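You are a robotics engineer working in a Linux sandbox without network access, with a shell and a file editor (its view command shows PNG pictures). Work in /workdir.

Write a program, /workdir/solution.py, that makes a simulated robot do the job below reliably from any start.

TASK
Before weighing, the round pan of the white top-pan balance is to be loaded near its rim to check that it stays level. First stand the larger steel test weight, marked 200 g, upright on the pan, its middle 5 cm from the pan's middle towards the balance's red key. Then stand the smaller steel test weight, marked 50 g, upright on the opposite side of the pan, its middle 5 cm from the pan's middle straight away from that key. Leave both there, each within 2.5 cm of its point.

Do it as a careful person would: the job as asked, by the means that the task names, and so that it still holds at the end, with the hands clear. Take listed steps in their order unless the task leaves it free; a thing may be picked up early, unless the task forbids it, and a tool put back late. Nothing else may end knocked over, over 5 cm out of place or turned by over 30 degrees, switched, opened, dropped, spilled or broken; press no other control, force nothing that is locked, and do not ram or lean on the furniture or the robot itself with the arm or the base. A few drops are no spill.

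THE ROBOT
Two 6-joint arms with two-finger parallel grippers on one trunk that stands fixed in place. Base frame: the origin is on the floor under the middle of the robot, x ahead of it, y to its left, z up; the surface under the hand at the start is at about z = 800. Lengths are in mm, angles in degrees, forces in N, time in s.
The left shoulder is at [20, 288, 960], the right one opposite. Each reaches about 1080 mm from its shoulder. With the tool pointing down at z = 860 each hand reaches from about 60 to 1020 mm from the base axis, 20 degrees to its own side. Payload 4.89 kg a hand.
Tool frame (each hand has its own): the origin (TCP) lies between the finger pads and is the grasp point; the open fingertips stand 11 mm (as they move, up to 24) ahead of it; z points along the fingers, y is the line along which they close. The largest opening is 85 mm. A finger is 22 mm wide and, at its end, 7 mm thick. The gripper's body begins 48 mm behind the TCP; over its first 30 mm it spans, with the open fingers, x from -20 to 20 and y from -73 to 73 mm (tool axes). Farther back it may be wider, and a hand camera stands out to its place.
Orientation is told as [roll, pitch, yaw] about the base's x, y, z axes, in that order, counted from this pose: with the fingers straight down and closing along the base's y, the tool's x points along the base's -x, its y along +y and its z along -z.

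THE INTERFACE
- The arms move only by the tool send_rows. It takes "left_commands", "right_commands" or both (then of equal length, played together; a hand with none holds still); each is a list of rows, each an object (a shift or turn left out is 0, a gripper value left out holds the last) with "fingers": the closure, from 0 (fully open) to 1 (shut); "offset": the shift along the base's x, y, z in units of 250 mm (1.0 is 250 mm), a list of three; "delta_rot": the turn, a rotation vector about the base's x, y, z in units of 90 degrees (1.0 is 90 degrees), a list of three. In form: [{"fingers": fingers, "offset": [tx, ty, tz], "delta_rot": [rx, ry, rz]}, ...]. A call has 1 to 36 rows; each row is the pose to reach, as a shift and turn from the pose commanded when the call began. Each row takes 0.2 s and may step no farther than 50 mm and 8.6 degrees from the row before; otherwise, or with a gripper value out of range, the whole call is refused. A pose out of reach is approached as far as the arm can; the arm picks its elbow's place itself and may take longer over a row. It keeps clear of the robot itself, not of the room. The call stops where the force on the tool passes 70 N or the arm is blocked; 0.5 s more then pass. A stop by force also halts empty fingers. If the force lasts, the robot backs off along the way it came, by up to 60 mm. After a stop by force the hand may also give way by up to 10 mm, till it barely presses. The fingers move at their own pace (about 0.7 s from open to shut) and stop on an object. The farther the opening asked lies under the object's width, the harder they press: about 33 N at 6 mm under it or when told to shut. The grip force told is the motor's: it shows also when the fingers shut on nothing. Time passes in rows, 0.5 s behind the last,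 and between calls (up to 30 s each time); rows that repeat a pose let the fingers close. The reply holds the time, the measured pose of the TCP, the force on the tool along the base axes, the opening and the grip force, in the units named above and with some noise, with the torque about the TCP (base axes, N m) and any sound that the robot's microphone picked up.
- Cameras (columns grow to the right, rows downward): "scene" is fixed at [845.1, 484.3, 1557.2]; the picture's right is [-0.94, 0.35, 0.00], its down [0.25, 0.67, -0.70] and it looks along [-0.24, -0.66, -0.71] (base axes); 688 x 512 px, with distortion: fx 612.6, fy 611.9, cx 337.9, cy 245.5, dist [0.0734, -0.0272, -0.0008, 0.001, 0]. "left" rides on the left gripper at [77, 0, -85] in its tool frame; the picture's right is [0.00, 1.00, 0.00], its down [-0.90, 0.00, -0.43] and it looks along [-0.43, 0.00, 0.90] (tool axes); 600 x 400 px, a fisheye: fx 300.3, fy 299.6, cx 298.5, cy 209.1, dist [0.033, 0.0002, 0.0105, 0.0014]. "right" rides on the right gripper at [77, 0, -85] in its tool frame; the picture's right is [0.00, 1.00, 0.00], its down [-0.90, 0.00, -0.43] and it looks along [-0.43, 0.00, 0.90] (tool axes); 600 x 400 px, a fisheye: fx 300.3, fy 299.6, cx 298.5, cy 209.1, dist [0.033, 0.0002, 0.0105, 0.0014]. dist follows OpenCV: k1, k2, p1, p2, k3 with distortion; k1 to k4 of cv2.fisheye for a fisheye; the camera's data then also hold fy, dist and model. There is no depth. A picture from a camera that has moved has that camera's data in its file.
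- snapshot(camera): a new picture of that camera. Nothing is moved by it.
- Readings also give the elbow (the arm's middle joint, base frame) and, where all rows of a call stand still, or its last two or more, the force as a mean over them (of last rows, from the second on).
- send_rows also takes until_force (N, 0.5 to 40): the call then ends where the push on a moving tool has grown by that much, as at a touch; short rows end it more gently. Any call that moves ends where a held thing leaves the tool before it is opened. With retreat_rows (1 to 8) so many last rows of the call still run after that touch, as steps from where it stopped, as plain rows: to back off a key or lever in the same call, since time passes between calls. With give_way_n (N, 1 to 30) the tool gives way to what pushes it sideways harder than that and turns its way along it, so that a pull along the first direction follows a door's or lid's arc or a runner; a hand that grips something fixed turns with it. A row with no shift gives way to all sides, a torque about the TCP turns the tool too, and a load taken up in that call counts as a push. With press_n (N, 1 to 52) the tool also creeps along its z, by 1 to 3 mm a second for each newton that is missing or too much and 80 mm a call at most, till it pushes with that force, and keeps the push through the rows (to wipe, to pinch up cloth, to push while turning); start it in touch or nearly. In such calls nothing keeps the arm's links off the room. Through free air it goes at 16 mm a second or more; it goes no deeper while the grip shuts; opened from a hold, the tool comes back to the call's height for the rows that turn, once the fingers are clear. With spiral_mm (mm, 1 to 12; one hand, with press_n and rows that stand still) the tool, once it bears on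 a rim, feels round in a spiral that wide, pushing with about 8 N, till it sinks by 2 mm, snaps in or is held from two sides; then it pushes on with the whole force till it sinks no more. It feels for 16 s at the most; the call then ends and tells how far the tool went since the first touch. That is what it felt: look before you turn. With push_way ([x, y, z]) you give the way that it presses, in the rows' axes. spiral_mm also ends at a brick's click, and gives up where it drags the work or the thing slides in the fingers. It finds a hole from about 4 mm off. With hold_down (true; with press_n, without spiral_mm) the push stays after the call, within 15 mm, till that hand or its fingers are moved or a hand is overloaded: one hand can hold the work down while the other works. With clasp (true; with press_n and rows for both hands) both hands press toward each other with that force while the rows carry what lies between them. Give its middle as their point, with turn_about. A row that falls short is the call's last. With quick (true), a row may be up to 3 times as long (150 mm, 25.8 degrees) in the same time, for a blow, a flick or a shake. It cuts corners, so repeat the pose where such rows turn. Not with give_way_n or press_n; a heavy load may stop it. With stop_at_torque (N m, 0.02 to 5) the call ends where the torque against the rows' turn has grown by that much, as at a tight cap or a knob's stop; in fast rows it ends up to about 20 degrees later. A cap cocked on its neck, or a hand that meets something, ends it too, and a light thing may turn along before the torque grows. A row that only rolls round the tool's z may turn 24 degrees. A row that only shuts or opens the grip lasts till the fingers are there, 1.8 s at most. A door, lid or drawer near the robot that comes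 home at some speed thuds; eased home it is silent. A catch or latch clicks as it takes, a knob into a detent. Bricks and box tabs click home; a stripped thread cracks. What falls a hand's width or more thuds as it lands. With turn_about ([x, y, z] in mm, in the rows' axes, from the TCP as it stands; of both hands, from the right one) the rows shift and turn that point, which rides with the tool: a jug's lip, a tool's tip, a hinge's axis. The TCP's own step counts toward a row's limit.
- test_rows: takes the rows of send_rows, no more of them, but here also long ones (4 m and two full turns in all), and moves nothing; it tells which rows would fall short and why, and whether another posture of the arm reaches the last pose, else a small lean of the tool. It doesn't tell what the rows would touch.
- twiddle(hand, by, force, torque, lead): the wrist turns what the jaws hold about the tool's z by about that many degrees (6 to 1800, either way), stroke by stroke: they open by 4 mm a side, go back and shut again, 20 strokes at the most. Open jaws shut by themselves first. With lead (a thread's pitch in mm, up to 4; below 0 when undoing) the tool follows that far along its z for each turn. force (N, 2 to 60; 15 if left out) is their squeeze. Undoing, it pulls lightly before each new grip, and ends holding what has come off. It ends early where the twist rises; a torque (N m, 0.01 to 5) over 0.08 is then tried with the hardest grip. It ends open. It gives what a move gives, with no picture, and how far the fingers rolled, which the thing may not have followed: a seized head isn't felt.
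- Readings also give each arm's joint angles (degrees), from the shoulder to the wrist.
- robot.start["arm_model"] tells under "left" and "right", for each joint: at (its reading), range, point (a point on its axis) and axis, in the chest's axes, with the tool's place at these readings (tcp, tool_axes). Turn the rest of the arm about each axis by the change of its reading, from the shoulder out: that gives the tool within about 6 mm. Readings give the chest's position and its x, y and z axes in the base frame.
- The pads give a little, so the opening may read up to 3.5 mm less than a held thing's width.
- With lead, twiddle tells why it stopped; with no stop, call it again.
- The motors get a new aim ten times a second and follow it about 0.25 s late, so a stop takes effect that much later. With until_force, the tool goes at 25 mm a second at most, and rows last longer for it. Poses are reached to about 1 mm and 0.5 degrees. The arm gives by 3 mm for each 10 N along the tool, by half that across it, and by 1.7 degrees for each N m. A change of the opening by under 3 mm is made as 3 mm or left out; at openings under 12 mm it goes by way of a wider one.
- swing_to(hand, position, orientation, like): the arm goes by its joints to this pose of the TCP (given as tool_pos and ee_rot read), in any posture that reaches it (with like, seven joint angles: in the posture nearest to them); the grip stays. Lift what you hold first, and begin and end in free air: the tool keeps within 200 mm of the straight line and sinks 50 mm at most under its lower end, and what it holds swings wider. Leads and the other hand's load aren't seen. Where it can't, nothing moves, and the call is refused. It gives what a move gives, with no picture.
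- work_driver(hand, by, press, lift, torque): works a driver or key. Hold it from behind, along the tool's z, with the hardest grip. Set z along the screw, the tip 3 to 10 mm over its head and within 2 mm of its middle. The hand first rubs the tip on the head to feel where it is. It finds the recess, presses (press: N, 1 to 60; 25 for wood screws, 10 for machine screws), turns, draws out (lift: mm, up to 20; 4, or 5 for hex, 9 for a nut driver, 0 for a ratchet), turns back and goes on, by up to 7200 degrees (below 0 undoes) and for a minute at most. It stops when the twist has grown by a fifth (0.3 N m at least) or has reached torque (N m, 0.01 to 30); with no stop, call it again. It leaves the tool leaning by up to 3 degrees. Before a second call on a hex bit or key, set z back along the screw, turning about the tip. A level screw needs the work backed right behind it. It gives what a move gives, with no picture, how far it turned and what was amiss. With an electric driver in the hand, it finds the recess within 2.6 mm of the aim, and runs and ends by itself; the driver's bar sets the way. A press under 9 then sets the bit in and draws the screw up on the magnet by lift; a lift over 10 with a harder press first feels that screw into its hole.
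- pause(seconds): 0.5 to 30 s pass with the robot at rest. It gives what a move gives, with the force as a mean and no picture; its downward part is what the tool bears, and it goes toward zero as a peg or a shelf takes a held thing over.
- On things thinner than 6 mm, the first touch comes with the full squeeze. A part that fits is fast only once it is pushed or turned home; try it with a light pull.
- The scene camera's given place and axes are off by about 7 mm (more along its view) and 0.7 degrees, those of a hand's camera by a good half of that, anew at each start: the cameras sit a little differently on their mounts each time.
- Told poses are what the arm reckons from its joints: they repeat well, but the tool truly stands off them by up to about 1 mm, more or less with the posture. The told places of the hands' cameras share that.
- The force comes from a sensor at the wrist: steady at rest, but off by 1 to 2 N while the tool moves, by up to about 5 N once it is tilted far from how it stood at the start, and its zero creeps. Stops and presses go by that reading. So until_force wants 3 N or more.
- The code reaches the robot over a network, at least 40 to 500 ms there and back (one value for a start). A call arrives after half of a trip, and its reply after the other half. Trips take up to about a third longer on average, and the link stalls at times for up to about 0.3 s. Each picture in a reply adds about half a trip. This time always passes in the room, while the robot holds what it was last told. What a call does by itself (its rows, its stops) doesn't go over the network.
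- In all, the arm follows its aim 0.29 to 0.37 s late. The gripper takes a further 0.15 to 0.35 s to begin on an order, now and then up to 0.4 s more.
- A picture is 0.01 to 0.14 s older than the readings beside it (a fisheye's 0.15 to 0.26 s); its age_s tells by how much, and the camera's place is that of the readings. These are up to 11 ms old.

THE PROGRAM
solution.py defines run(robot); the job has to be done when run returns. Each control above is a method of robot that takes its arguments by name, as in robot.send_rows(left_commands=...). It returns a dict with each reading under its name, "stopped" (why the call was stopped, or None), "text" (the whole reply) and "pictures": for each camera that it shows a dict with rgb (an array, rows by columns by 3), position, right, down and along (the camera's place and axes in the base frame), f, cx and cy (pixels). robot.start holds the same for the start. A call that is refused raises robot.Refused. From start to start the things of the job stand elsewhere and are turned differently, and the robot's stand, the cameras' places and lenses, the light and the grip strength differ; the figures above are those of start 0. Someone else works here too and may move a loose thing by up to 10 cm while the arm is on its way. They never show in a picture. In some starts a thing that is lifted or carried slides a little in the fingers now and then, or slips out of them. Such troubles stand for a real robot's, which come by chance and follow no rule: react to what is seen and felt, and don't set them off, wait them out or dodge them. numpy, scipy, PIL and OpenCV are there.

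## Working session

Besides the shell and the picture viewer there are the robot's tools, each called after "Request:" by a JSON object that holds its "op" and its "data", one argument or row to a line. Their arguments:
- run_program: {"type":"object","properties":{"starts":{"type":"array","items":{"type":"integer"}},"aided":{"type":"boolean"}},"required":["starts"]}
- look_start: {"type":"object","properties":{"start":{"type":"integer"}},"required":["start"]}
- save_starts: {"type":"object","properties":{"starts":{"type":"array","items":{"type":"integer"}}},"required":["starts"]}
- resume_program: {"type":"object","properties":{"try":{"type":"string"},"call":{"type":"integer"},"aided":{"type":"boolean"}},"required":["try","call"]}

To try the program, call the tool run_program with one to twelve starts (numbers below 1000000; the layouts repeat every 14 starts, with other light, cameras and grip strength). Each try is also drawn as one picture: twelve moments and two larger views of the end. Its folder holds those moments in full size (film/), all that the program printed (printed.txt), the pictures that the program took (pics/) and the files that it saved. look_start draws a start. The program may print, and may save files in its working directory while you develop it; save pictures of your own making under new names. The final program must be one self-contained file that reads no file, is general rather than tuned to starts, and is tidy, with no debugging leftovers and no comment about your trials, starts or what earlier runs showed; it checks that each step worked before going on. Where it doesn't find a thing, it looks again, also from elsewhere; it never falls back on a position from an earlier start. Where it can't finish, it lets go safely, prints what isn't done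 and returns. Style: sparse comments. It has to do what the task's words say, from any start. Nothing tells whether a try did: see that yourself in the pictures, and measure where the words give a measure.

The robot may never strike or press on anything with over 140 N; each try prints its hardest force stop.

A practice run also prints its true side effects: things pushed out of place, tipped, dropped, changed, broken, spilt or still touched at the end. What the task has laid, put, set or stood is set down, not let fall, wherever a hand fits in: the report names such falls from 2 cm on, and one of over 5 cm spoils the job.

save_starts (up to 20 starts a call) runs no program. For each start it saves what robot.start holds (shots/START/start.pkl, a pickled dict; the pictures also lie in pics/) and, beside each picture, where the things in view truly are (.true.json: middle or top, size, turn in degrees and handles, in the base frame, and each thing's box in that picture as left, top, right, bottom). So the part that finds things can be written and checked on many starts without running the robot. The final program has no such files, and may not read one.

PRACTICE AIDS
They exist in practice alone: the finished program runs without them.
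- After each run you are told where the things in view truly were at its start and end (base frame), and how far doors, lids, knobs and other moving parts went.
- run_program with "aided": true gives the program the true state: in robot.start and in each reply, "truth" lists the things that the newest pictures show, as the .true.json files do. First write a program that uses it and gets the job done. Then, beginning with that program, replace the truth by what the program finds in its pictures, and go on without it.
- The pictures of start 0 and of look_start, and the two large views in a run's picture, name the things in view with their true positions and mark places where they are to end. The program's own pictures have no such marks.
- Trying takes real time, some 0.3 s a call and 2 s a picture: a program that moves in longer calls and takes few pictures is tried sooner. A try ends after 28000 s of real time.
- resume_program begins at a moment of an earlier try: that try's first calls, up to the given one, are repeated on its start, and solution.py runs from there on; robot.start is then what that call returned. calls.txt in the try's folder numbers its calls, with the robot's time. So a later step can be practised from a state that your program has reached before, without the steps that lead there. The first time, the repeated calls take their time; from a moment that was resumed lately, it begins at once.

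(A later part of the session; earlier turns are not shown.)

```bash
cd /workdir && sed -n 1,470p core.py
```

```text
"""Stands the 200 g and the 50 g test weight on opposite sides of the balance's pan.

The left hand does the work and finds everything with its own camera. Lengths are in mm and angles in degrees.
A pose is [x, y, z, azimuth, tilt]: the fingers point down, leaning by the tilt towards the azimuth.
"""
from dataclasses import dataclass
from functools import cache
from itertools import combinations, product

import cv2
import numpy as np
from scipy.ndimage import distance_transform_edt
from scipy.optimize import least_squares
from scipy.spatial.transform import Rotation

BENCH = 800.0
TALLEST = 110.0       # of the loose things on the bench
TRAVEL = 160.0        # height of the TCP over the bench between places
GOAL_OFFSET = 50.0
GOAL_TOLERANCE = 14.0
CLEARANCE = 22.0      # under a carried weight
SLIDE = 4.0           # the most that a weight may have slid when it is lifted to the pan
TIP_GAP = 2.5         # between the fingertips and what the weight rests on
SPARE_OPENING = 18.0
SQUEEZE = 6.0
FULL_OPENING = 85.0
FINGER_WIDTH = 22.0
ROUNDS = 40
UP = np.array([0.0, 0.0, 1.0])


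class Setback(Exception):
    """A step did not work; the hand is empty and the round is to begin again."""


# Geometry

def heading(azimuth):
    return np.array([np.cos(np.radians(azimuth)), np.sin(np.radians(azimuth)), 0.0])


def attitude(azimuth, tilt):
    ahead, sin, cos = heading(azimuth), np.sin(np.radians(tilt)), np.cos(np.radians(tilt))
    return np.array([cos * ahead + sin * UP, [ahead[1], -ahead[0], 0], sin * ahead - cos * UP]).T


def wrapped(angle):
    return (angle + 180) % 360 - 180


def raised(pose, by):
    return pose + [0, 0, by, 0, 0]


def gap(a, b):
    return float(np.linalg.norm(a[:2] - b[:2]))


def steps(poses, stride, turn=7.0):
    """The way through the poses, without the first, in steps no longer than the stride and the turn."""
    way = []
    for a, b in zip(poses, poses[1:]):
        count = max(np.linalg.norm((b - a)[:3]) / stride, np.linalg.norm((b - a)[3:]) / turn, 1)
        way += list(np.linspace(a, b, int(np.ceil(count)) + 1)[1:])
    return way


def fingertips(opening):
    return np.interp(opening, (19, 31, 45, 85), (24.3, 23.6, 22.0, 11.0))


def hand_shape(opening):
    """Points on the fingers, the gripper's body, the wrist and the camera, in the tool frame."""
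    tip, half = fingertips(opening), opening / 2
    slices = [(tip - back, 11, np.array([half + 2, half + thick])) for back, thick in ((0, 7), (12, 7), (24, 10), (36, 18))]
    slices += [(-30, 18, np.linspace(half, max(half + 30, 55), 4))]
    slices += [(z, 20, np.linspace(0, max(half + 30, 63), 6)) for z in (-48, -75)]
    points = [(x, side * y, z) for z, width, ys in slices for x in (-width, 0, width) for y in ys for side in (-1, 1)]
    ring = [heading(angle) for angle in range(0, 360, 30)]
    for x, z, radius in ((0, -85, 40), (0, -115, 40), (0, -150, 42), (0, -190, 50), (0, -240, 70),
                         (-48, -80, 18), (-48, -105, 18), (-48, -130, 18), (80, -85, 18), (88, -112, 20)):
        points += [radius * way + (x, 0, z) for way in ring]
    return np.array(points)


@dataclass(frozen=True)
class Kind:
    """A test weight's shape: a cylinder with a neck and a knob."""
    name: str
    radius: float
    height: float

    @property
    def body(self):
        return 0.72 * self.height

    def upright_edges(self):
        """Edge curves as (level places, heights, tangents), with complex numbers for level vectors."""
        ring = np.exp(2j * np.pi * np.arange(36) / 36)
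        return [(self.radius * ring, self.body, 1j * ring), (0.66 * self.radius * ring, 0.96 * self.height, 1j * ring)]

    def lying_edges(self):
        """The lengthwise streaks of light on the body, and its two ends."""
        along, over = np.meshgrid(np.linspace(-0.42, 0.42, 6) * self.body, np.radians(np.linspace(-75, 75, 7)))
        arc = np.radians(np.linspace(-60, 60, 11))
        return [(x + 1j * self.radius * np.sin(angle), self.radius * (1 + np.cos(angle)), tangent)
                for x, angle, tangent in ((along.ravel(), over.ravel(), 1), (-self.body / 2, arc, 1j), (self.body / 2, arc, 1j))]


LARGE, SMALL = Kind("200 g", 15.2, 45.0), Kind("50 g", 9.6, 28.3)


@dataclass
class Weight:
    """A weight as seen: the middle of its body, and for a lying one the azimuth that its knob points to."""
    kind: Kind
    place: np.ndarray
    floor: float
    knob: float = None
    score: float = 0.0

    @property
    def upright(self):
        return self.knob is None

    @property
    def middle(self):
        return np.r_[self.place, self.floor + (self.kind.body / 2 if self.upright else self.kind.radius)]

    def shape(self):
        kind = self.kind
        frame = np.eye(3) if self.upright else attitude(self.knob, 90)
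        rings = ((0, 1), (kind.body / 2, 1), (kind.body, 1), (kind.height, 0.66))
        local = [share * kind.radius * heading(angle) + (level - kind.body / 2) * UP
                 for level, share in rings for angle in range(0, 360, 30)]
        return self.middle + np.array(local) @ frame.T


@dataclass
class Balance:
    """The middle of the pan's top and the red key; the housing's shape is laid out from these."""
    pan: np.ndarray
    key: np.ndarray
    RADIUS, STEP, HALF_WIDTH, BACK, TOP_END, FRONT, FRONT_DROP = 80.0, 12.0, 100.0, -100.0, 120.0, 180.0, 44.0
    KEY_DISTANCE, KEY_DROP, KEY_BEARING, LANE = 172.0, 31.0, 22.2, 32.0

    @property
    def key_azimuth(self):
        way = self.key - self.pan
        return np.degrees(np.arctan2(way[1], way[0]))

    @property
    def facing(self):
        """The azimuth of someone who stands before the balance and faces it."""
        return wrapped(self.key_azimuth + self.KEY_BEARING + 180)

    @property
    def axes(self):
        return np.array([-heading(self.facing)[:2], heading(self.facing + 90)[:2]])

    def local(self, xy):
        """How far towards the front, and how far to the left of the pan's middle."""
        return np.moveaxis((xy - self.pan[:2]) @ self.axes.T, -1, 0)

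    def covers(self, xy, margin=0.0):
        front, left = self.local(xy)
        return (np.abs(left) < self.HALF_WIDTH + margin) & (front > self.BACK - margin) & (front < self.FRONT + margin)

    def top(self, xy):
        front, left = self.local(xy)
        housing = np.interp(front, (self.TOP_END, self.FRONT), (self.STEP, self.FRONT_DROP))
        return self.pan[2] - np.where(np.hypot(front, left) < self.RADIUS, 0, housing)

    def shape(self):
        corners = product((self.BACK, self.TOP_END, self.FRONT), (-self.HALF_WIDTH, self.HALF_WIDTH))
        xy = self.pan[:2] + np.array(list(corners)) @ self.axes
        return np.c_[xy, self.top(xy)]

    def goal(self, kind):
        return self.pan[:2] + (GOAL_OFFSET if kind is LARGE else -GOAL_OFFSET) * heading(self.key_azimuth)[:2]

    def lane(self, place):
        """The way from the bench to a place on the balance: over its low front and between two keys."""
        front, left = self.local(place)
        side = np.copysign(self.LANE, left)
        return self.pan[:2] + np.array([[self.FRONT + 45, side], [front + 35, side]]) @ self.axes


# Seeing

def blur(image, sigma):
    return cv2.GaussianBlur(image, (0, 0), sigma)


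def slopes(image, sigma):
    smooth = blur(image, sigma)
    return cv2.Sobel(smooth, -1, 0, 1), cv2.Sobel(smooth, -1, 1, 0)


def peak(image):
    """The place of the maximum, between pixels, and its value."""
    index = np.array(np.unravel_index(np.argmax(image), image.shape))
    place = index.astype(float)
    for axis, step in enumerate(np.eye(2, dtype=int)):
        if 0 < index[axis] < image.shape[axis] - 1:
            before, top, after = (image[tuple(index + k * step)] for k in (-1, 0, 1))
            place[axis] += 0.5 * (after - before) / max(2 * top - before - after, 1e-9)
    return place, float(image[tuple(index)])


class Grid:
    """A level raster in the base frame: rows run along x, columns along y."""

    def __init__(self, low, high, step):
        self.low, self.step = np.array(low[:2], float), step
        xs, ys = (np.arange(low[i], high[i], step, dtype=np.float32) for i in (0, 1))
        self.xy = np.stack(np.meshgrid(xs, ys, indexing="ij"), -1)
        self.shape = self.xy.shape[:2]

    @classmethod
    def around(cls, point, half, step):
        return cls(point[:2] - half, point[:2] + half, step)

    def at(self, z):
        return np.dstack([self.xy, np.full(self.shape, z, np.float32)])

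    def place(self, index):
        return self.low + np.asarray(index) * self.step

    def distance(self, point):
        return np.linalg.norm(self.xy - point[:2], axis=-1)

    def disc(self, radius):
        half = int(radius / self.step)
        return (np.hypot(*np.mgrid[-half:half + 1, -half:half + 1]) <= radius / self.step).astype(np.uint8)

    def cover(self, xy, margin):
        """The mask of the points' convex hull, widened by a margin."""
        outline = cv2.convexHull(np.round((xy - self.low) / self.step).astype(np.int32)[:, ::-1].copy())
        return cv2.dilate(cv2.fillConvexPoly(np.zeros(self.shape, np.uint8), outline, 1), self.disc(margin)) > 0

    def opened(self, mask, radius):
        """The mask without its parts that are too narrow for a disc."""
        return cv2.morphologyEx(mask.astype(np.uint8), cv2.MORPH_OPEN, self.disc(radius)) > 0

    def read(self, image, xy, outside=0.0):
        index = np.atleast_3d((xy - self.low) / self.step).astype(np.float32).reshape(-1, xy.shape[-2], 2)
        return cv2.remap(image, index[..., 1], index[..., 0], cv2.INTER_LINEAR, borderValue=outside)


class View:
    """A hand camera's picture, with the gripper masked out."""

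    def __init__(self, picture, tcp, tool, opening, mount):
        self.colour = np.log(picture["rgb"].astype(np.float32) + 12)
        self.grey = np.log(picture["rgb"].astype(np.float32).mean(2) + 12)
        self.focal = np.array([picture["f"], picture["fy"]], np.float32)
        self.middle = np.array([picture["cx"], picture["cy"]], np.float32)
        self.dist = [float(k) for k in picture["dist"]]
        self.told = np.array(picture["position"]), np.array([picture[k] for k in ("right", "down", "along")]).T
        self.correct(mount)
        self.clear = np.zeros(self.grey.shape, np.float32)
        self.clear[3:-3, 3:-3] = 1
        inner = opening / 2 - 4
        boxes = (((-15, 15), (inner, inner + 22), (-30, fingertips(opening) + 4)),
                 ((-24, 24), (inner, 85), (-70, -12)), ((-30, 30), (0, 85), (-75, -42)))
        for side, box in product((-1, 1), boxes):
            corners = tcp + (np.array(list(product(*box))) * (1, side, 1)) @ tool.T
            cv2.fillConvexPoly(self.clear, cv2.convexHull(self.project(corners).astype(np.int32)), 0)

    def correct(self, mount):
        position, axes = self.told
        self.position = position + axes @ mount[:3]
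        self.axes = axes @ Rotation.from_rotvec(mount[3:], degrees=True).as_matrix()

    def project(self, points):
        local = (points - self.position.astype(np.float32)).astype(np.float32) @ self.axes.astype(np.float32)
        radius = np.hypot(local[..., 0], local[..., 1]) + 1e-6
        angle = np.minimum(np.arctan2(radius, local[..., 2]), 1.5)
        k1, k2, k3, k4 = self.dist
        a2 = angle * angle
        bent = angle * (1 + a2 * (k1 + a2 * (k2 + a2 * (k3 + a2 * k4))))
        return local[..., :2] * (bent / radius)[..., None] * self.focal + self.middle

    def sample(self, points, image=None, slant=55):
        """The picture's values at a sheet of points, and where these are in plain and steep enough view."""
        pixels = self.project(points)
        values = cv2.remap(self.grey if image is None else image, pixels, None, cv2.INTER_CUBIC,
                           borderMode=cv2.BORDER_REPLICATE)
        rays = self.position.astype(np.float32) - points
        steep = np.hypot(rays[..., 0], rays[..., 1]) < rays[..., 2] * np.tan(np.radians(slant))
        return values, (cv2.remap(self.clear, pixels, None, cv2.INTER_LINEAR) > 0.99) & steep


def grain_pairs(views, grid):
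    """Patches of the bench that two views show: the views' numbers and where each puts the patch."""
    size, search = int(20 / grid.step), int(15 / grid.step)
    reach = size + search
    grains, inner = [], []
    for view in views:
        flat, valid = view.sample(grid.at(BENCH))
        grains.append(blur(flat, 1.2 / grid.step) - blur(flat, 5 / grid.step))
        inner.append(cv2.erode(valid.astype(np.uint8), np.ones((2 * reach + 1,) * 2), borderValue=0))
    pairs = []
    for row, col in product(*(range(0, length, 3 * size) for length in grid.shape)):
        for i, j in combinations([i for i, mask in enumerate(inner) if mask[row, col]], 2):
            patch = grains[i][row - size:row + size + 1, col - size:col + size + 1]
            area = grains[j][row - reach:row + reach + 1, col - reach:col + reach + 1]
            index, best = peak(cv2.matchTemplate(area, patch, cv2.TM_CCOEFF_NORMED))
            if best > 0.7 and np.abs(index - search).max() < search - 1:
                pairs.append((i, j, *grid.place((row, col)), *grid.place(index - search + (row, col))))
    return np.array(pairs)


def calibrate(views, grid):
    """The camera's offset on its mount and the bench's height that make the views agree."""
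    pairs = grain_pairs(views, grid)
    if len(pairs) < 30:
        return np.zeros(6), BENCH
    which = pairs[:, :2].astype(int)
    spots = np.dstack([pairs[:, 2:].reshape(-1, 2, 2), np.full(which.shape, BENCH)])
    origins = np.array([view.position for view in views])[which]
    axes = np.array([view.axes for view in views])[which]
    rays = np.einsum("nkji,nkj->nki", axes, spots - origins)

    def errors(x):
        shift, turn, rise, each = x[:3], x[3:6], x[6], x[7:]
        starts = origins + axes @ shift + each.reshape(-1, 3)[which]
        ways = np.einsum("nkij,nkj->nki", axes, rays @ Rotation.from_rotvec(turn, degrees=True).as_matrix().T)
        hits = starts[..., :2] + ways[..., :2] * (BENCH + rise - starts[..., 2:]) / ways[..., 2:]
        miss = (hits[:, 0] - hits[:, 1]).ravel()
        return np.r_[np.sign(miss) * np.sqrt(np.log1p((miss / 0.7) ** 2)), shift / 3, turn / 0.4, rise / 1.5, each / 0.4]

    x = least_squares(errors, np.zeros(7 + 3 * len(views)), max_nfev=30).x
    return x[:6], BENCH + x[6]


class Edges:
    """Finds shapes by the edges that several views agree on at the shapes' own heights."""

    def __init__(self, views, grid, slant=55):
        self.views, self.grid, self.slant, self.planes = views, grid, slant, {}

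    def plane(self, z):
        """The mean edge direction on a level plane, as a complex number of twice its angle."""
        if z not in self.planes:
            total, count = np.zeros(self.grid.shape, np.complex64), np.zeros(self.grid.shape, np.float32)
            points = self.grid.at(z)
            for view in self.views:
                flat, valid = view.sample(points, slant=self.slant)
                if valid.any():
                    gx, gy = slopes(flat, max(0.8 / self.grid.step, 0.6))
                    power = gx * gx + gy * gy
                    usual = 1.5 * np.median(power[valid]) + 0.01 * self.grid.step ** 2
                    total += (gy - 1j * gx) ** 2 * (valid / (power + usual))
                    count += valid
            self.planes[z] = total / (count + 0.5)
        return self.planes[z]

    def match(self, curves, floor, turn=0.0):
        """For each place, how well all the curves are followed by edges (0 to 1)."""
        spin = np.exp(1j * np.radians(turn))
        rows, cols = self.grid.shape
        score = np.ones(self.grid.shape, np.float32)
        for curve in curves:
            places, heights, tangents = np.broadcast_arrays(*curve)
            shifts = places * spin / self.grid.step
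            pad, levels = int(np.abs(shifts).max()) + 1, np.round(heights / 2) * 2
            total = np.zeros(self.grid.shape, np.complex64)
            for level in np.unique(levels):
                plane = np.pad(self.plane(floor + level), pad)
                for shift, tangent in zip(shifts[levels == level], tangents[levels == level] * spin):
                    row, col = pad + round(shift.real), pad + round(shift.imag)
                    total += plane[row:row + rows, col:col + cols] * np.complex64(np.conj(tangent) ** 2)
            score *= np.maximum(total.real / len(shifts), 0) ** (1 / len(curves))
        return score

    def best(self, kind, floor, allowed, turns):
        """The best fit of a weight in the allowed places; a turn of None is upright, others lie along that azimuth."""
        fits = []
        for turn in turns:
            curves = kind.upright_edges() if turn is None else kind.lying_edges()
            index, score = peak(self.match(curves, floor, turn or 0.0) * allowed)
            fits.append(Weight(kind, self.grid.place(index), floor, turn, score))
        return max(fits, key=lambda fit: fit.score)

    def knob_contrast(self, weight, azimuth):
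        """The play of light across the axis just beyond one end of a lying weight's body."""
        kind = weight.kind
        along, across = np.mgrid[0.41:0.67:14j, -0.6:0.6:9j]
        points = (weight.middle + along[..., None] * kind.height * heading(azimuth)
                  + kind.radius * (across[..., None] * heading(azimuth + 90) + 0.45 * UP))
        sheets = [sheet for sheet, valid in (view.sample(points) for view in self.views) if valid.all()]
        return np.mean([np.abs(s[:, 4:] - 2 * s[:, 2:-2] + s[:, :-4]).mean() for s in sheets] or [0.0])

    def weights(self, floors, least_lying):
        """The weights that are surely seen on the given floors, each a height and the places where it lies."""
        fits = [self.best(kind, floor, allowed, turns) for kind in (LARGE, SMALL) for floor, allowed in floors
                for turns in ([None], range(0, 180, 6))]
        found = {}
        for fit in sorted(fits, key=lambda fit: -fit.score):
            taken = any(gap(fit.place, other.place) < other.kind.height * 0.7 for other in found.values())
            if fit.kind in found or taken or fit.score < (0.25 if fit.upright else least_lying):
                continue
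            if not fit.upright:
                fit.knob = max((fit.knob, fit.knob + 180), key=lambda end: self.knob_contrast(fit, end))
            found[fit.kind] = fit
        return found


def find_balance(views, grid, heights):
    """The pan by its round rim, and the red key nearest to it."""
    edges = Edges(views, grid, slant=68)
    ring = np.exp(2j * np.pi * np.arange(120) / 120)
    rim = [(Balance.RADIUS * half, 0.0, 1j * half) for half in (ring[:60], ring[60:])]
    index, score, z = max(((*peak(edges.match(rim, z)), z) for z in heights), key=lambda fit: fit[1])
    if score < 0.2:
        return None
    pan = np.r_[grid.place(index), z]
    near = Grid.around(pan, Balance.KEY_DISTANCE + 30, 1.5)
    total, count = np.zeros(near.shape, np.float32), np.zeros(near.shape, np.float32)
    for view in views:
        tint = view.colour - np.median(view.colour, axis=(0, 1))
        red, valid = view.sample(near.at(z - Balance.KEY_DROP), tint[..., 0] - tint[..., 1:].max(2), slant=68)
        total += red * valid
        count += valid
    redness = blur(total / (count + 0.5), 4 / near.step)
    index, score = peak(redness * (np.abs(near.distance(pan) - Balance.KEY_DISTANCE) < 22))
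    return Balance(pan, np.r_[near.place(index), z - Balance.KEY_DROP]) if score > 0.2 else None


class Floor:
    """Where the bench is bare: space is empty where views agree on the bench's grain behind it."""

    def __init__(self, views, grid, bench, known):
        """Lines of sight through the known shapes are left out."""
        self.views, self.grid, self.bench = views, grid, bench
        window, points = 2.5 / grid.step, grid.at(bench)
        fields = []
        for view in views:
            flat, valid = view.sample(points)
            for shape in known:
                valid &= ~grid.cover(np.r_[shape[:, :2], self.behind(view, shape[:, :2], shape[:, 2:])], 6)
            gx, gy = slopes(flat - blur(flat, 2 * window), 1 / grid.step)
            scale = np.median(np.hypot(gx, gy)[valid]) + 1e-6 if valid.any() else 1
            fields.append((gx / scale, gy / scale, valid))
        best = np.full((len(views),) + grid.shape, np.nan, np.float32)
        for i, j in combinations(range(len(views)), 2):
            base = (views[j].position - views[i].position)[:2]
            if 55 < np.linalg.norm(base) < 300:
                ux, uy = (base / np.linalg.norm(base)).tolist()
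                a, b = (ux * fields[k][0] + uy * fields[k][1] for k in (i, j))
                alike = 2 * blur(a * b, window) / (blur(a * a + b * b, window) + 0.1)
                alike[~(fields[i][2] & fields[j][2])] = np.nan
                best[i], best[j] = np.fmax(best[i], alike), np.fmax(best[j], alike)
        self.agreement = np.clip((best - 0.45) / 0.4, 0, 1)

    def behind(self, view, xy, z):
        eye = view.position
        return eye[:2] + (xy - eye[:2]) * (eye[2] - self.bench) / (eye[2] - z)

    def emptiness(self, height):
        rays = [self.grid.read(agreement, self.behind(view, self.grid.xy, self.bench + height), np.nan)
                for view, agreement in zip(self.views, self.agreement)]
        return ((np.nansum(rays, 0) + 0.1) / (np.isfinite(rays).sum(0) + 0.3)).astype(np.float32)


def likely_places(views, grid, bench, balance, kind):
    """Where a survey shows something like this weight with bare bench beside it, the likeliest first."""
    edges = Edges(views, grid)
```

```bash
cd /workdir && sed -n 470,1000p core.py
```

```text
    edges = Edges(views, grid)
    score = edges.match(kind.upright_edges(), bench)
    for turn in range(0, 180, 15):
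        score = np.maximum(score, edges.match(kind.lying_edges(), bench, turn))
    empty = Floor(views, grid, bench, []).emptiness(kind.radius)
    inside, around = (cv2.filter2D(empty, -1, disc / disc.sum())
                      for disc in (grid.disc(kind.radius), grid.disc(kind.radius + 25)))
    score = (score + 0.3 * (around - inside)) * (around > 0.3) * ~balance.covers(grid.xy)
    for _ in range(3):
        place = grid.place(peak(score)[0])
        score[grid.distance(place) < 40] = 0
        yield place


class Terrain:
    """The heights of all but the weight that is to be taken, as maps that are widened by several margins."""
    MARGINS = (0, 4, 10, 20)

    def __init__(self, views, grid, bench, balance, taken, others):
        self.grid, self.bench = grid, bench
        known = [thing.shape() for thing in (balance, taken, *others)]
        floor = Floor(views, grid, bench, known)
        explained = np.any([grid.cover(shape[:, :2], 10) for shape in known], 0)
        self.bare = ~grid.opened((floor.emptiness(5) < 0.55) & ~explained, 6)
        wide = grid.opened(self.bare, 15)
        off_bench = ~np.maximum.accumulate(wide, axis=0) & wide.any(0)
        standing = ~self.bare & ~off_bench
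        # What lies far from any bare bench is unseen, and may be taller than the loose things.
        unseen = np.clip(2 * (distance_transform_edt(standing) * grid.step - 80), 0, 200)
        heights = np.zeros(grid.shape)
        for level in np.linspace(20, TALLEST, 7):
            heights[standing] = level
            standing &= floor.emptiness(level) < 0.6
        tops = np.where(balance.covers(grid.xy), balance.top(grid.xy), bench + heights + unseen)
        for shape in known[2:]:
            tops[grid.cover(shape[:, :2], 1)] = shape[:, 2].max()
        self.bare &= tops <= bench
        self.maps = {margin: cv2.dilate(tops.astype(np.float32), grid.disc(margin)) for margin in self.MARGINS}

    def lowest(self, poses, shape, margin):
        """For each pose, the least height of the TCP at which the shape stays clear."""
        points = np.array([shape @ attitude(*pose[3:]).T + (*pose[:2], 0) for pose in poses])
        return (self.grid.read(self.maps[margin], points[..., :2], self.bench + TALLEST) - points[..., 2]).max(1)

    def tightness(self, pose, shape):
        """A cost that is 0 with room to spare and grows as the shape comes near to things, or into them."""
        depths = [self.lowest([pose], shape, margin)[0] - pose[2] for margin in self.MARGINS]
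        return float(np.clip(np.array(depths) / 20, 0, 1) @ (250, 40, 12, 4))

    def free_spots(self, near):
        """Places on the bench with much room around them, the best first."""
        room = distance_transform_edt(self.bare) * self.grid.step
        merit = np.where(room > 45, 4 * np.minimum(room, 110) - self.grid.distance(near), -np.inf)
        spots = []
        while len(spots) < 3 and np.isfinite(merit.max()):
            spots.append(self.grid.place(np.unravel_index(np.argmax(merit), merit.shape)))
            merit[self.grid.distance(spots[-1]) < 60] = -np.inf
        return spots


# Moving

class Hand:
    def __init__(self, robot, name, azimuth):
        self.robot, self.name, self.azimuth = robot, name, azimuth
        self.mount = np.zeros(6)
        self.take(robot.start)

    def take(self, reading):
        self.tcp = np.array(reading[f"{self.name}_tool_pos"])
        turn = Rotation.from_euler("xyz", reading[f"{self.name}_ee_rot"], degrees=True)
        self.tool = turn.as_matrix() @ np.diag([-1.0, 1.0, -1.0])
        self.opening = reading[f"{self.name}_gripper_width"]
        self.grip_force = reading[f"{self.name}_finger_force"]
        self.azimuth += wrapped(np.degrees(np.arctan2(self.tool[0, 1], -self.tool[1, 1])) - self.azimuth)
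        tilt = np.degrees(np.arctan2(self.tool[:, 2] @ heading(self.azimuth), -self.tool[2, 2]))
        self.pose = np.r_[self.tcp, self.azimuth, tilt]

    def commands(self, poses, opening=None):
        rows, turn = [], np.zeros(3)
        for pose in poses:
            short = Rotation.from_matrix(attitude(*pose[3:]) @ self.tool.T).as_rotvec(degrees=True)
            long = short * (1 - 360 / max(np.linalg.norm(short), 1e-9))
            turn = min(short, long, key=lambda way: np.linalg.norm(way - turn))
            rows.append({"offset": ((pose[:3] - self.tcp) / 250).tolist(), "delta_rot": (turn / 90).tolist()})
            if opening is not None:
                rows[-1]["fingers"] = float(np.clip(1 - opening / FULL_OPENING, 0, 1))
        return {f"{self.name}_commands": rows}

    def move(self, *poses, stride=35, opening=None, settle=2, **options):
        """Goes through the poses; tells whether it got there."""
        way = steps([self.pose, *poses], stride)
        way += way[-1:] * settle
        for first in range(0, len(way), 30):
            part = way[first:first + 30]
            reply = self.robot.send_rows(**self.commands(part, opening), **options)
            self.take(reply)
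            if reply["stopped"] or np.abs(self.pose - part[-1]).max() > 6:
                return False
        return True

    def reaches(self, *poses):
        way = steps([self.pose, *poses], 400, turn=40)
        return not any("fall short" in key for key in self.robot.test_rows(**self.commands(way[:36])))

    def set_opening(self, opening):
        self.move(self.pose, opening=opening, settle=4)

    def holds(self, width):
        return abs(self.opening - width) < 3 and self.grip_force > 8

    def view(self, picture):
        return View(picture, self.tcp, self.tool, self.opening, self.mount)

    def look(self):
        return self.view(self.robot.snapshot(camera=self.name)["pictures"][self.name])


@dataclass
class Plan:
    """One pick and put: the hand's poses, the width between the pads, and the weight before and after."""
    grip: np.ndarray
    put: np.ndarray
    width: float
    weight: Weight
    result: Weight

    @property
    def shape(self):
        load = (self.weight.shape() - self.grip[:3]) @ attitude(*self.grip[3:])
        return np.r_[hand_shape(self.width), load]


def grip_pose(weight, width, azimuth, tilt, ahead):
    """The pose that has the fingers' lowest corner just over the floor, so far ahead of the weight's middle."""
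    tool = attitude(azimuth, tilt)
    corner = fingertips(width) * tool[:, 2] - np.sign(tilt) * FINGER_WIDTH / 2 * tool[:, 0]
    return np.r_[np.r_[weight.place, weight.floor + TIP_GAP] + ahead * heading(azimuth) - corner, azimuth, tilt]


def grips(weight):
    """Ways to take a weight, as (cost, purpose, width, pose). Purposes are to place it, stand it up or shift it."""
    kind, width = weight.kind, 2 * weight.kind.radius
    for azimuth in range(-45, 345, 15) if weight.upright else ():
        for tilt in (30, 38, 45):
            yield tilt - 30, "place", width, grip_pose(weight, width, azimuth, tilt, -1)
        for ahead in (0, -6):
            yield 60 - ahead, "shift", width, grip_pose(weight, width, azimuth, 0, ahead)
    for quarter in () if weight.upright else range(-4, 4):
        azimuth = weight.knob % 360 + 90 * quarter
        if not -45 < azimuth < 345:
            continue
        if quarter % 2 == 0:
            tilt = 50 if quarter % 4 else -40
            ahead = np.sign(tilt) * (kind.body / 2 - TIP_GAP - FINGER_WIDTH * np.cos(np.radians(tilt)))
            yield 0, "stand", width, grip_pose(weight, width, azimuth, tilt, ahead)
        for tilt, back in product((0, 20, 40), (0, 5)):
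            pose = grip_pose(weight, kind.height if quarter % 2 else width, azimuth, tilt, -back - 4 * np.sign(tilt))
            if quarter % 2:
                pose[:3] += (kind.height - kind.body) / 2 * heading(weight.knob)
            yield 40 + 15 * (quarter % 2) + back + tilt / 4, "shift", kind.height if quarter % 2 else width, pose


# The job

class Job:
    def __init__(self, robot):
        self.robot = robot
        self.hand = Hand(robot, "left", 180.0)
        self.grid = Grid((200, -600), (1150, 520), 1.5)
        self.bench, self.balance, self.terrain = BENCH, None, None
        self.surveys = 0
        self.failed_grips = []
        self.open_tasks = [LARGE, SMALL]

    def go(self, pose, opening=None):
        """Moves the empty hand to a pose, over whatever stands in between."""
        def above(end):
            return end if end[2] > self.bench + TALLEST + 20 else raised(end, self.bench + TRAVEL - end[2])

        start = above(self.hand.pose)
        if start[2] > self.hand.pose[2]:
            self.hand.move(start, settle=0)
        if not self.hand.move(above(pose), pose, opening=opening, settle=1):
            raise Setback("the hand met something on its way")

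    def views_from(self, poses):
        views = []
        for pose in np.array(poses, float):
            if self.hand.reaches(pose):
                self.go(pose, FULL_OPENING)
                views.append(self.hand.look())
        return views

    def survey(self, wider):
        """Views of the bench in three rows, the farthest one looking ahead."""
        shift = 40 * (self.surveys % 2) * wider
        self.surveys += 1
        ys = np.linspace(260 + 110 * wider, -380 - 60 * wider, 6 + wider)
        rows = ((320, 12, ys), (440, 12, ys[::-1]), (580, 32, ys))
        return self.views_from([(x + shift, y, self.bench + 200, np.interp(y, (-380, 370), (-20, 35)), tilt)
                                for x, tilt, row in rows for y in row])

    def view_pan(self):
        balance = self.balance
        spots = balance.pan[:2] + np.array([(135, -55), (30, -60), (10, 0), (30, 60), (75, 0), (135, 55)]) @ balance.axes
        return self.views_from([(*spot, balance.pan[2] + 110, balance.facing + 22, 36) for spot in spots])

    def prepare(self):
        """Parks the right hand, measures the camera's mount and finds the balance. Gives the survey's views."""
        right = Hand(self.robot, "right", -180.0)
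        right.move(np.array([420, -700, max(right.tcp[2], 1250), -180, 0]))
        first = [self.hand.view(self.robot.start["pictures"]["left"])]
        first += self.views_from([(480, 0, self.bench + 220, 180, 0), (450, 100, self.bench + 220, 100, 0)])
        for wider in (False, True, True):
            views = self.survey(wider)
            if not wider:
                self.hand.mount, self.bench = calibrate(first + views, Grid((250, -520), (780, 400), 1.25))
                for view in views:
                    view.correct(self.hand.mount)
            ahead = [view for view in views if view.position[0] > 560]
            self.balance = find_balance(ahead, Grid((450, -550), (1200, 550), 3.0), self.bench + np.arange(50, 100, 6))
            if self.balance:
                return views
        raise Setback("the balance was not found")

    def check_pan(self):
        """Measures the pan and the key anew from close by. Gives the views and the weights on the balance."""
        views, pan = self.view_pan(), self.balance.pan
        self.balance = find_balance(views, Grid.around(pan, 125, 1.0), pan[2] + np.arange(-6, 7)) or self.balance
        balance, grid = self.balance, Grid.around(self.balance.pan, 150, 0.8)
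        on_pan = grid.distance(balance.pan) < balance.RADIUS
        on_housing = balance.covers(grid.xy) & (balance.local(grid.xy)[0] < balance.TOP_END - 3) & ~on_pan
        floors = [(balance.pan[2], on_pan), (balance.pan[2] - balance.STEP, on_housing)]
        return views, Edges(views, grid).weights(floors, 0.28)

    def inspect(self, place):
        """Five views from close above a place on the bench, and the weights that they show there."""
        azimuth = np.interp(place[1], (-380, 370), (-20, 35))
        middle = np.r_[place, self.bench + 135] - 50 * heading(azimuth)
        offsets = [60 * heading(azimuth + turn) for turn in (180, 90, 0, -90)] + [0 * UP]
        views = self.views_from([(*(middle + offset), azimuth, 14) for offset in offsets])
        grid = Grid.around(place, 65, 0.7)
        allowed = (grid.distance(place) < 35) & ~self.balance.covers(grid.xy)
        return views, Edges(views, grid).weights([(self.bench, allowed)], 0.2)

    def search(self, kind, survey):
        for place in likely_places(survey, self.grid, self.bench, self.balance, kind):
            views, weights = self.inspect(place)
            if kind in weights:
                return views, weights[kind]
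        return [], None

    def puts(self, weight, purpose, grip, spots):
        """Ways to set the weight down from a grip, as (cost, azimuth, tilt, the weight as it will be)."""
        kind, (azimuth, tilt) = weight.kind, grip[3:]
        if purpose == "place":
            result = Weight(kind, self.balance.goal(kind), self.balance.pan[2])
            yield from ((turn / 2, self.balance.facing + 10 + turn, tilt, result) for turn in (0, 10, 20, 35))
            return
        for (rank, spot), turned in product(enumerate(spots), range(15, 330, 45)):
            knob = None if purpose == "stand" or weight.upright else weight.knob + turned - azimuth
            tilted = tilt - np.copysign(90, tilt) if purpose == "stand" else tilt
            yield 10 * rank, turned, tilted, Weight(kind, spot, self.bench, knob)

    def plan(self, weight):
        """The cheapest pick and put within reach that brings the weight on."""
        spots = self.terrain.free_spots(self.balance.pan[:2] + (self.balance.FRONT + 120) * self.balance.axes[0])
        options = []
        for cost, purpose, width, grip in grips(weight):
            shape = hand_shape(width + SPARE_OPENING)
            cost += self.terrain.tightness(grip, shape) + abs(grip[3] - 10) / 15
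            cost += 40 * sum(gap(grip, old) < 15 and abs(grip[3] - old[3]) < 20 for old in self.failed_grips)
            held = (weight.middle - grip[:3]) @ attitude(*grip[3:])
            for extra, azimuth, tilt, result in self.puts(weight, purpose, grip, spots):
                put = np.r_[result.middle - attitude(azimuth, tilt) @ held, azimuth, tilt]
                extra += 3 * self.terrain.tightness(put, shape) + abs(azimuth - grip[3]) / 20
                options.append((cost + extra, Plan(grip, put, width, weight, result)))

        @cache
        def within_reach(*pose):
            return self.hand.reaches(raised(np.array(pose), 110), raised(np.array(pose), -10))

        for _, plan in sorted(options, key=lambda option: option[0]):
            if within_reach(*plan.grip) and within_reach(*plan.put):
                return plan
        raise Setback("it is out of reach")

    def low_way(self, poses, shape):
        """The way through the poses that keeps the load just clear of whatever is under it."""
        way = np.array([poses[0], *steps([pose * [1, 1, 0, 1, 1] for pose in poses], 15)])
        needs = np.array([self.terrain.lowest(way, shape, margin) for margin in Terrain.MARGINS])
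        count = np.arange(len(way))
        lowest = needs[np.minimum(np.minimum(count, count[::-1]), 2), count]
        way[:, 2] = (lowest - 25 * np.abs(count[:, None] - count)).max(1) + CLEARANCE
        return way, (way[:, 2] - self.bench).sum() + (needs[3] - needs[2]).sum() / 4

    def route(self, plan):
        """The legs of the carry. If there are two, the second goes from the bench up to the pan."""
        def at(pose, places):
            return [np.r_[place, pose[2:]] for place in places]

        start, end, shape = plan.grip, plan.put, plan.shape
        leaves, enters = (self.balance.covers(weight.place) for weight in (plan.weight, plan.result))
        if leaves and enters:
            return [self.low_way([start, end], shape)[0]]
        out = [start] + (at(start, self.balance.lane(plan.weight.place)[::-1]) if leaves else [])
        into = (at(end, self.balance.lane(plan.result.place)) if enters else []) + [end]
        # Most of a wide turn is made on the spot, at the corner of the way.
        turn = (end - start) * (0, 0, 0, 1, 1)
        turn *= max(0.5 - 45 / max(np.abs(turn).max(), 1), 0)
        corners = [(out[-1] + into[0]) / 2 + (dx, dy, 0, 0, 0) for dx, dy in product(range(-150, 151, 30), repeat=2)]
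        ways = [self.low_way(out + [corner - turn, corner + turn, into[0]], shape) for corner in corners]
        for way, _ in sorted(ways, key=lambda option: option[1])[::4]:
            if self.hand.reaches(*way[::len(way) // 12 + 1]):
                return [way, self.low_way(into, shape)[0]] if enters else [way]
        self.failed_grips.append(start)
        raise Setback("no way to carry it is within reach")

    def is_there(self, weight):
        """Whether the camera, from just over the grip, still shows the weight where it was."""
        edges = Edges([self.hand.look()], Grid.around(weight.place, 45, 0.5), slant=70)
        fit = edges.best(weight.kind, weight.floor, edges.grid.distance(weight.place) < 5, [weight.knob])
        return fit.score > (0.15 if weight.upright else 0.06)

    def let_go(self, width):
        self.hand.set_opening(width + SPARE_OPENING)
        self.hand.move(raised(self.hand.pose, 50), stride=15, settle=0)

    def set_down(self, plan, pose):
        """Lowers the weight till it is borne, and lets go."""
        touched = not self.hand.move(raised(pose, -8), stride=2, settle=0, until_force=4)
        held = self.hand.holds(plan.width)
        self.let_go(plan.width)
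        if not (touched and held):
            raise Setback("it was not felt to land")

    def pick(self, plan):
        hand = self.hand
        self.go(raised(plan.grip, 50), plan.width + SPARE_OPENING)
        if not self.is_there(plan.weight):
            self.failed_grips.append(plan.grip)
            raise Setback("it is no longer where it was seen")
        if hand.move(plan.grip, stride=5, until_force=6):
            hand.set_opening(plan.width - SQUEEZE)
            if hand.holds(plan.width):
                return
            self.let_go(plan.width)
        self.failed_grips.append(plan.grip)
        raise Setback("the fingers did not get hold of it")

    def carry(self, plan, way):
        arrived = self.hand.move(*way, stride=22, settle=1)
        if not self.hand.holds(plan.width):
            self.let_go(plan.width)
            raise Setback("it slipped out of the fingers")
        if not arrived:
            done = way[:np.argmin([gap(pose, self.hand.pose) for pose in way]) + 1]
            self.hand.move(*(raised(pose, 20) for pose in done[::-1]), stride=22)
            self.set_down(plan, raised(way[0], -CLEARANCE))
            raise Setback("the carry was stopped")

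    def transfer(self, plan):
        legs = self.route(plan)
        self.pick(plan)
        if len(legs) == 2:
            self.carry(plan, legs[0])
            # A weight that has slid down in the fingers meets the bench in this dip, and is gripped anew.
            if not self.hand.move(raised(legs[0][-1], SLIDE - CLEARANCE), stride=4, settle=0, until_force=4):
                self.let_go(plan.width)
                raise Setback("it slid in the fingers")
        self.carry(plan, legs[-1])
        self.set_down(plan, plan.put)

    def undone(self, on_balance):
        def in_place(kind):
            weight = on_balance.get(kind)
            return weight and weight.upright and gap(weight.place, self.balance.goal(kind)) < GOAL_TOLERANCE

        return [kind for kind in (LARGE, SMALL) if not in_place(kind)]

    def advance(self, kind, survey, close_views, on_balance):
        """Finds the weight and moves it once. Tells whether it was found."""
        weight = on_balance.pop(kind, None)
        if not weight:
            close_views, weight = self.search(kind, survey)
        if weight:
            self.terrain = Terrain(survey + close_views, self.grid, self.bench, self.balance, weight, on_balance.values())
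            self.transfer(self.plan(weight))
        return weight is not None

    def work(self):
        """Moves the first weight that is not in place, till both are or nothing more can be done."""
        survey, misses = self.prepare(), 0
        for rounds_left in range(ROUNDS, -1, -1):
            views, on_balance = self.check_pan()
            self.open_tasks = self.undone(on_balance)
            if not self.open_tasks or not rounds_left or misses > 2:
                return
            kind = self.open_tasks[0]
            try:
                found = self.advance(kind, survey or self.survey(misses > 0), views, on_balance)
                misses = 0 if found else misses + 1
            except (Setback, self.robot.Refused) as trouble:
                print(f"The {kind.name} weight: {trouble}. Looking again.")
                self.empty_hand()
            survey = None

    def empty_hand(self):
        """Sets down what may still be held, where the hand is."""
        if self.hand.grip_force > 8:
            self.hand.move(raised(self.hand.pose, self.bench + 15 - self.hand.pose[2]), stride=4, settle=0, until_force=4)
            self.let_go(self.hand.opening)

    def withdraw(self):
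        self.empty_hand()
        self.go(np.array([480, 150, self.bench + 250, 25, 15]))


def run(robot):
    job = Job(robot)
    for step in (job.work, job.withdraw):
        try:
            step()
        except (Setback, robot.Refused) as trouble:
            print(f"Stopped: {trouble}.")
    for kind in job.open_tasks:
        print(f"Not done: the {kind.name} weight was not seen standing at its point on the pan.")
    if not job.open_tasks:
        print("Both weights stand at their points on the pan.")
```

```bash
cd /workdir && cat dev.py && cat lay.py && cat d2.py && cat t_t.py
```

```text
# ---- development hooks (not part of the final program)
import json as _json, time as _time, traceback as _tb, pickle as _pk
_T={'truth':{}, 't':0,'n':0}
def P(*a):
    with open('out.txt','a') as f: print('%5.0f'%_T['t'],*a,file=f)
def _r(x,n=1): return np.round(np.asarray(x,float),n).tolist()
def _w(w): return None if w is None else '%s %s z%.1f %s s%.2f'%(w.kind.name,_r(w.place),w.floor,'up' if w.upright else 'knob %d'%w.knob,w.score)
def _tr(): return ' T:'+' '.join('%d@%s/%d'%(d,_r(t['centre'],0),t['tilt']) for d,t in _T['truth'].items()) if _T['truth'] else ''
def _note(r):
    _T['t']=r.get('time_s',_T['t'])
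    for t in r.get('truth') or []:
        if t['name']=='test weight': _T['truth'][31 if min(t['size'])>25 else 19]=t
_VL=[]
def _wrap(cls,name,after):
    f=getattr(cls,name) if isinstance(cls,type) else globals()[name]
    def g(*a,**k):
        t=_time.process_time(); old=_T.get('tag'); 
        if cls is Job and name not in('go','views_from'): _T['tag']=name
        try: r=f(*a,**k)
        except Setback as e:
            if name in('advance',): P('SETBACK',e,_tr())
            raise
        finally: _T['tag']=old
        s=after(r,*a,**k)
        if s: P(name,s,'(%.0fs)'%(_time.process_time()-t) if _time.process_time()-t>3 else '')
        return r
    if isinstance(cls,type): setattr(cls,name,g)
    else: globals()[name]=g
_wrap(Hand,'take',lambda r,s,rd:(_note(rd),rd.get('stopped') and 'STOP %s at %s w%.1f F%s'%(rd['stopped'][:70],_r(s.pose,0),s.opening,rd.get(s.name+'_contact_force')))[1])
def _view(r,s,pic):
    _VL.append(dict(tag=_T.get('tag'),tcp=s.tcp,tool=s.tool,opening=s.opening,mount=s.mount,truth=dict(_T['truth']),t=_T['t'],cam=pic['position'])); _pk.dump(_VL,open('views.pkl','wb'))
_wrap(Hand,'view',_view)
_wrap(Hand,'reaches',lambda r,s,*p:None if r else 'no '+str(_r(p[-1],0)))
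_wrap(None,'calibrate',lambda r,*a:'%s %.1f'%(_r(r[0]),r[1]))
_wrap(None,'find_balance',lambda r,*a:'none' if r is None else '%s key %s facing %.1f'%(_r(r.pan),_r(r.key-r.pan),r.facing))
_wrap(Job,'prepare',lambda *a:None); _wrap(Job,'survey',lambda r,*a:'%d views'%len(r))
_wrap(Job,'check_pan',lambda r,s:'; '.join(_w(w) for w in r[1].values())+_rej(r[1])+_tr()+' ')
_wrap(Job,'inspect',lambda r,s,p:'%s: '%_r(p,0)+'; '.join(_w(w) for w in r[1].values())+_rej(r[1])+_tr())
def _plan(r,s,w):
    cv2.imwrite('map_%04d.png'%_T['t'],np.clip((s.terrain.maps[0]-s.bench)*1.8,0,255).astype(np.uint8)[::-1,::-1])
    sh=hand_shape(r.width+SPARE_OPENING)
    return 'grip %s tight %d put %s tight %d -> %s'%(_r(r.grip,0),s.terrain.tightness(r.grip,sh),_r(r.put,0),s.terrain.tightness(r.put,sh),_w(r.result))
_wrap(Job,'plan',_plan)
_wrap(Job,'route',lambda r,s,p:' | '.join('n%d z%s'%(len(w),[int(z) for z in w[::3,2]-s.bench]) for w in r))
_best=Edges.best
def _b(s,*a): _T['fit']=_best(s,*a); _T.setdefault('fits',[]).append(_T['fit']); return _T['fit']
def _rej(r):
    f=[x for x in _T.pop('fits',[])[-8:] if all(gap(x.place,w.place)>30 for w in r.values())]
    return ' rej u%.2f l%.2f'%tuple(max([x.score for x in f if x.upright==u]+[0]) for u in (True,False))
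Edges.best=_b
_wrap(Job,'is_there',lambda r,s,w:'%s %s'%(r,_w(_T['fit']))+_tr())
_wrap(Job,'carry',lambda r,s,*a:'tcp %s'%_r(s.hand.tcp,0)+_tr())
_wrap(Job,'advance',lambda r,*a:None if r else 'NOT FOUND')
_wrap(Job,'transfer',lambda r,s,p:'ok'+_tr())
_run=run
def run(robot):
    try: _run(robot)
    except Exception: P(_tb.format_exc()); raise
    P('END',_tr())
import numpy as np, json
from scipy.spatial.transform import Rotation as Rot
BENCH=800.
def att(az,tilt):
    return Rot.from_euler('yz',[-tilt,az],degrees=True).as_matrix()@np.diag([1.,-1,-1])
def unit(az): return np.array([np.cos(np.radians(az)),np.sin(np.radians(az)),0.])
class Hand:
    def __init__(s,robot,name):
        s.r=robot; s.n=name; s.last=robot.start; s.az=180. if name=='left' else -180.; s.tilt=0.
    @property
    def pos(s): return np.array(s.last[s.n+'_tool_pos'])
    @property
    def R(s): return Rot.from_euler('xyz',s.last[s.n+'_ee_rot'],degrees=True).as_matrix()@np.diag([-1.,1,-1])
    def go(s,p,az=None,tilt=None,f=None,step=35,hold=2,**k):
        az=s.az if az is None else az; tilt=s.tilt if tilt is None else tilt
        a=np.r_[s.pos,s.az,s.tilt]; b=np.r_[p,az,tilt]; d=b-a
        n=int(max(1,np.ceil(np.linalg.norm(d[:3])/step),np.ceil(np.hypot(*d[3:])/7.5)))
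        way=[a+d*(i+1)/n for i in range(n)]
        while way:
            part,way=way[:20],way[20:]
            rows=[dict(offset=list((w[:3]-s.pos)/250),delta_rot=list(Rot.from_matrix(att(*w[3:])@s.R.T).as_rotvec(degrees=True)/90)) for w in part]
            if f is not None:
                for r in rows: r['fingers']=f
            if not way: rows+=rows[-1:]*hold
            s.last=s.r.send_rows(**{s.n+'_commands':rows},**k)
            if s.last['stopped']: break
        s.az,s.tilt=az,tilt
        l=s.last;h=s.n
        W=[(t['centre'],t['tilt']) for t in l.get('truth',[]) if t['name']=='test weight']
        P(h[0],np.round(p),l['time_s'],l['stopped'],l[h+'_tool_pos'],l[h+'_ee_rot'],l[h+'_joint angles'][-1],'w',l[h+'_gripper_width'],l[h+'_finger_force'],l.get(h+'_mean force'),l[h+'_torque'],W,[x for x in l['text'].split('\n') if 'sound' in x or 'heard' in x])
    def snap(s,tag):
        r=s.r.snapshot(camera=s.n); p=r['pictures'][s.n]
        s.truth=r.get('truth')
        LOG.append(dict(tag=tag,pos=list(s.pos),R=s.R.tolist(),cam=list(p['position']),truth=s.truth,state=dict(STATE)))
        json.dump(LOG,open('log.json','w'))
LOG=[]
STATE={}
def P(*a):
    with open('out.txt','a') as f: print(*a,file=f)
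def run(robot):
    L,Rh=Hand(robot,'left'),Hand(robot,'right')
    T=robot.start['truth']
    pan=np.array([t['top'] for t in T if t['name']=='top pan balance pan'][0]); key=pan+[-159,65,-33]
    W={t['size'][0]:np.array(t['centre']) for t in T if t['name']=='test weight'}
    Rh.go([420,-700,1250])
    L.go([500,200,1100],25,30)

    json.dump([list(L.r.start['left_tool_pos']),list(L.r.start['left_ee_rot'])],open('start.json','w'))
    rng=np.random.default_rng(int(robot.start['left_tool_pos'][0]*10))
    def survey():
        L.go(L.pos*[1,1,0]+[0,0,1000]); L.go([500,100,1000],15,30,f=0)
        for x,y,az in [(580,190,15),(580,60,5),(580,-70,-5),(580,-200,-15),(560,-330,-30),(430,-330,-30),(440,-200,-15),(440,-70,0),(440,60,15),(440,190,25)]:
            L.go([x,y,990],az,30); L.snap('survey')
    def corner(az,t,Lt=24):
        R=att(az,t); return Lt*R[:,2]-np.sign(t)*11*R[:,0]
    def true(c):
        L.snap('x'); return min([np.array(t['centre']) for t in L.truth if t['name']=='test weight'],key=lambda q:np.linalg.norm(q-c))
    survey()
    spot=pan*[1,1,0]+[-380,110,800]; D={}
    for dia,dst,az in ((31,spot,20),(19,spot+[0,-75,0],15)):
        w=W[dia]*[1,1,0]+[0,0,800]
        L.go(w+[0,0,150],-10,50,f=1-(dia+26)/85)
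        g=w+[0,0,2]+unit(-10)*(-dia/2+2)-corner(-10,50)
        L.go(g+[0,0,40]); L.go(g,step=10); L.go(g,f=1,hold=4); L.go(g+[0,0,70])
        L.go(dst+[0,0,110],az); L.go(dst+[0,0,110],az,-40); L.go(dst+[0,0,40])
        L.go(dst+[0,0,15],step=1.5,hold=0,until_force=4); L.go(L.pos,f=1-(dia+26)/85,hold=4)
        L.go(L.pos+[0,0,120],step=15); L.go(dst+[-30,0,150],az,30); W[dia]=true(dst); D[dia]=az
    for rnd in range(2):
        kinds=list(rng.permutation(['free','front','pan','glass'])[:2]) if rnd==0 else [k for k in rng.permutation(['free','front','pan','glass']) if k not in kinds]
        for dia,kind in zip((31,19),kinds):
            r=dia/2; H=dia*1.46; c=W[dia].astype(float); az=D[dia]; t=30 if c[2]>850 or c[0]>pan[0]-270 and c[1]<pan[1]-150 or kind in('pan','glass') else 0
            if t and abs(az-20)>45 or (not t and 0): kind='free' if kind in('pan','glass') else kind; t=0 if c[2]<850 else t
            floor=c[2]-r
            if kind=='free': az2=rng.uniform(-10,300) if not t else rng.uniform(0,60); dst=pan*[1,1,0]+[rng.uniform(-440,-340),rng.uniform(-250,-60),800]
            if kind=='front':
                az2=rng.choice([rng.uniform(0,50),rng.uniform(140,220)]) if not t else rng.uniform(0,40)
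                e=abs(np.cos(np.radians(az2)))*H/2+abs(np.sin(np.radians(az2)))*(r+22)
                dst=pan*[1,1,0]+[-183-e,rng.uniform(-25,40),800]
            if kind=='pan': az2=rng.uniform(0,40); dst=pan+[rng.uniform(-50,-35),rng.uniform(-10,35),0]
            if kind=='glass': az2=rng.uniform(-15,10); dst=pan*[1,1,0]+[-206-H/2-rng.uniform(0,8),rng.uniform(-330,-200),800]
            def tcp(p,fl,az): return p*[1,1,0]+[0,0,fl+2]-unit(az)*(H*.14+(5 if t else 0))-corner(az,t)
            g=tcp(c,floor,az)
            L.go(g*[1,1,0]+[0,0,1000],az,t,f=1-(dia+22)/85); L.go(g+[0,0,30]); L.go(g,step=10); L.go(g,f=1,hold=4); L.go(g*[1,1,0]+[0,0,960])
            g=tcp(dst,dst[2],az2)
            L.go(g*[1,1,0]+[0,0,970],az2); L.go(g+[0,0,8]); L.go(g+[0,0,-8],step=1.5,hold=0,until_force=4); L.go(L.pos,f=1-(dia+12)/85,hold=4)
            L.go(L.pos*[1,1,0]+[0,0,1000],step=20); W[dia]=true(dst); D[dia]=az2; STATE[dia]=[kind,az2]
        STATE['round']=rnd
        survey()
        for dia in (31,19):
            c=W[dia]; fl=800 if c[2]<850 else 872; az=10 if c[1]>0 else -5
            for d in [(-70,0),(-10,75),(50,0),(-10,-75),(0,0)]:
                L.go([c[0]-24+d[0],c[1]+d[1],max(935,fl+100)],az,30,f=0); L.snap('near%d'%dia)
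            L.go(L.pos*[1,1,0]+[0,0,1000])
import glob,pickle,numpy as np,cv2
from data import loadpic
import core as C
def load(run,tags=None):
    L=pickle.load(open(run+'/views.pkl','rb')); fs=sorted(glob.glob(run+'/pics/*_left.png')); out=[]
    mount=L[-1]['mount']; assert len(fs)==len(L),(len(fs),len(L))
    for f,l in zip(fs,L):
        if tags and l['tag'] not in tags: out.append(None); continue
        v=C.View(loadpic(f),l['tcp'],l['tool'],l['opening'],mount); v.__dict__.update(tag=l['tag'],tcp=l['tcp'],tool=l['tool'],truth=l['truth'],file=f,t=l['t'],opening=l['opening']); out.append(v)
    return out
def groups(run,tag):
    out=[];cur=[]
    for v in load(run,[tag])+[None]:
        if v is not None: cur.append(v)
        elif cur: out.append(cur); cur=[]
    return out
from d2 import *; from mont import mont; import sys,time
ims=[]
for run,k,kind in (('runs/008_start1',4,C.LARGE),('runs/008_start7',2,C.SMALL),('runs/008_start9',1,C.SMALL)):
    S=groups(run,'survey')[k]; N=[g for g in groups(run,'inspect') if g[0].t>S[0].t][0]; Pn=[g for g in groups(run,'check_pan')][0]
    T=N[-1].truth[31 if kind is C.LARGE else 19]; pan={'1':(820,50),'7':(870,0),'9':(920,100)}[run[-1]]
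    bal=C.find_balance(Pn,C.Grid.around(np.array(pan),125,1.),872+np.arange(-6,7)); pl=np.array(T['centre'][:2]); g=C.Grid.around(pl,65,.7)
    w=C.Edges(N,g).weights([(800,g.distance(pl)<35)],.2)[kind]; t=time.time()
    job=C.Job.__new__(C.Job); job.grid=C.Grid((200,-600),(1150,520),1.5); job.bench=800; job.balance=bal; job.failed_grips=[]
    job.terrain=te=C.Terrain(S+N,job.grid,800,bal,w,[]); print(time.time()-t)
    class H: reaches=staticmethod(lambda *p:True)
    job.hand=H; p=job.plan(w); print(w,p.grip.round(),te.tightness(p.grip,C.hand_shape(p.width+18)),p.put.round(),time.time()-t); legs=job.route(p); print([(l[::2,2]-800).round().astype(int).tolist() for l in legs],time.time()-t)
    im=cv2.cvtColor(np.clip((te.maps[0]-800)*1.8,0,255).astype(np.uint8),cv2.COLOR_GRAY2BGR)
    for q in w.shape(): im[tuple(((q[:2]-job.grid.low)/1.5).astype(int))]=(0,255,255)
    for q in np.concatenate(legs): cv2.circle(im,tuple(((q[:2]-job.grid.low)/1.5).astype(int)[::-1]),2,(0,0,255),-1)
    ims.append(im[:560,60:][::-1,::-1].copy())
mont(ims,'/tmp/a.png',3,.7)
```

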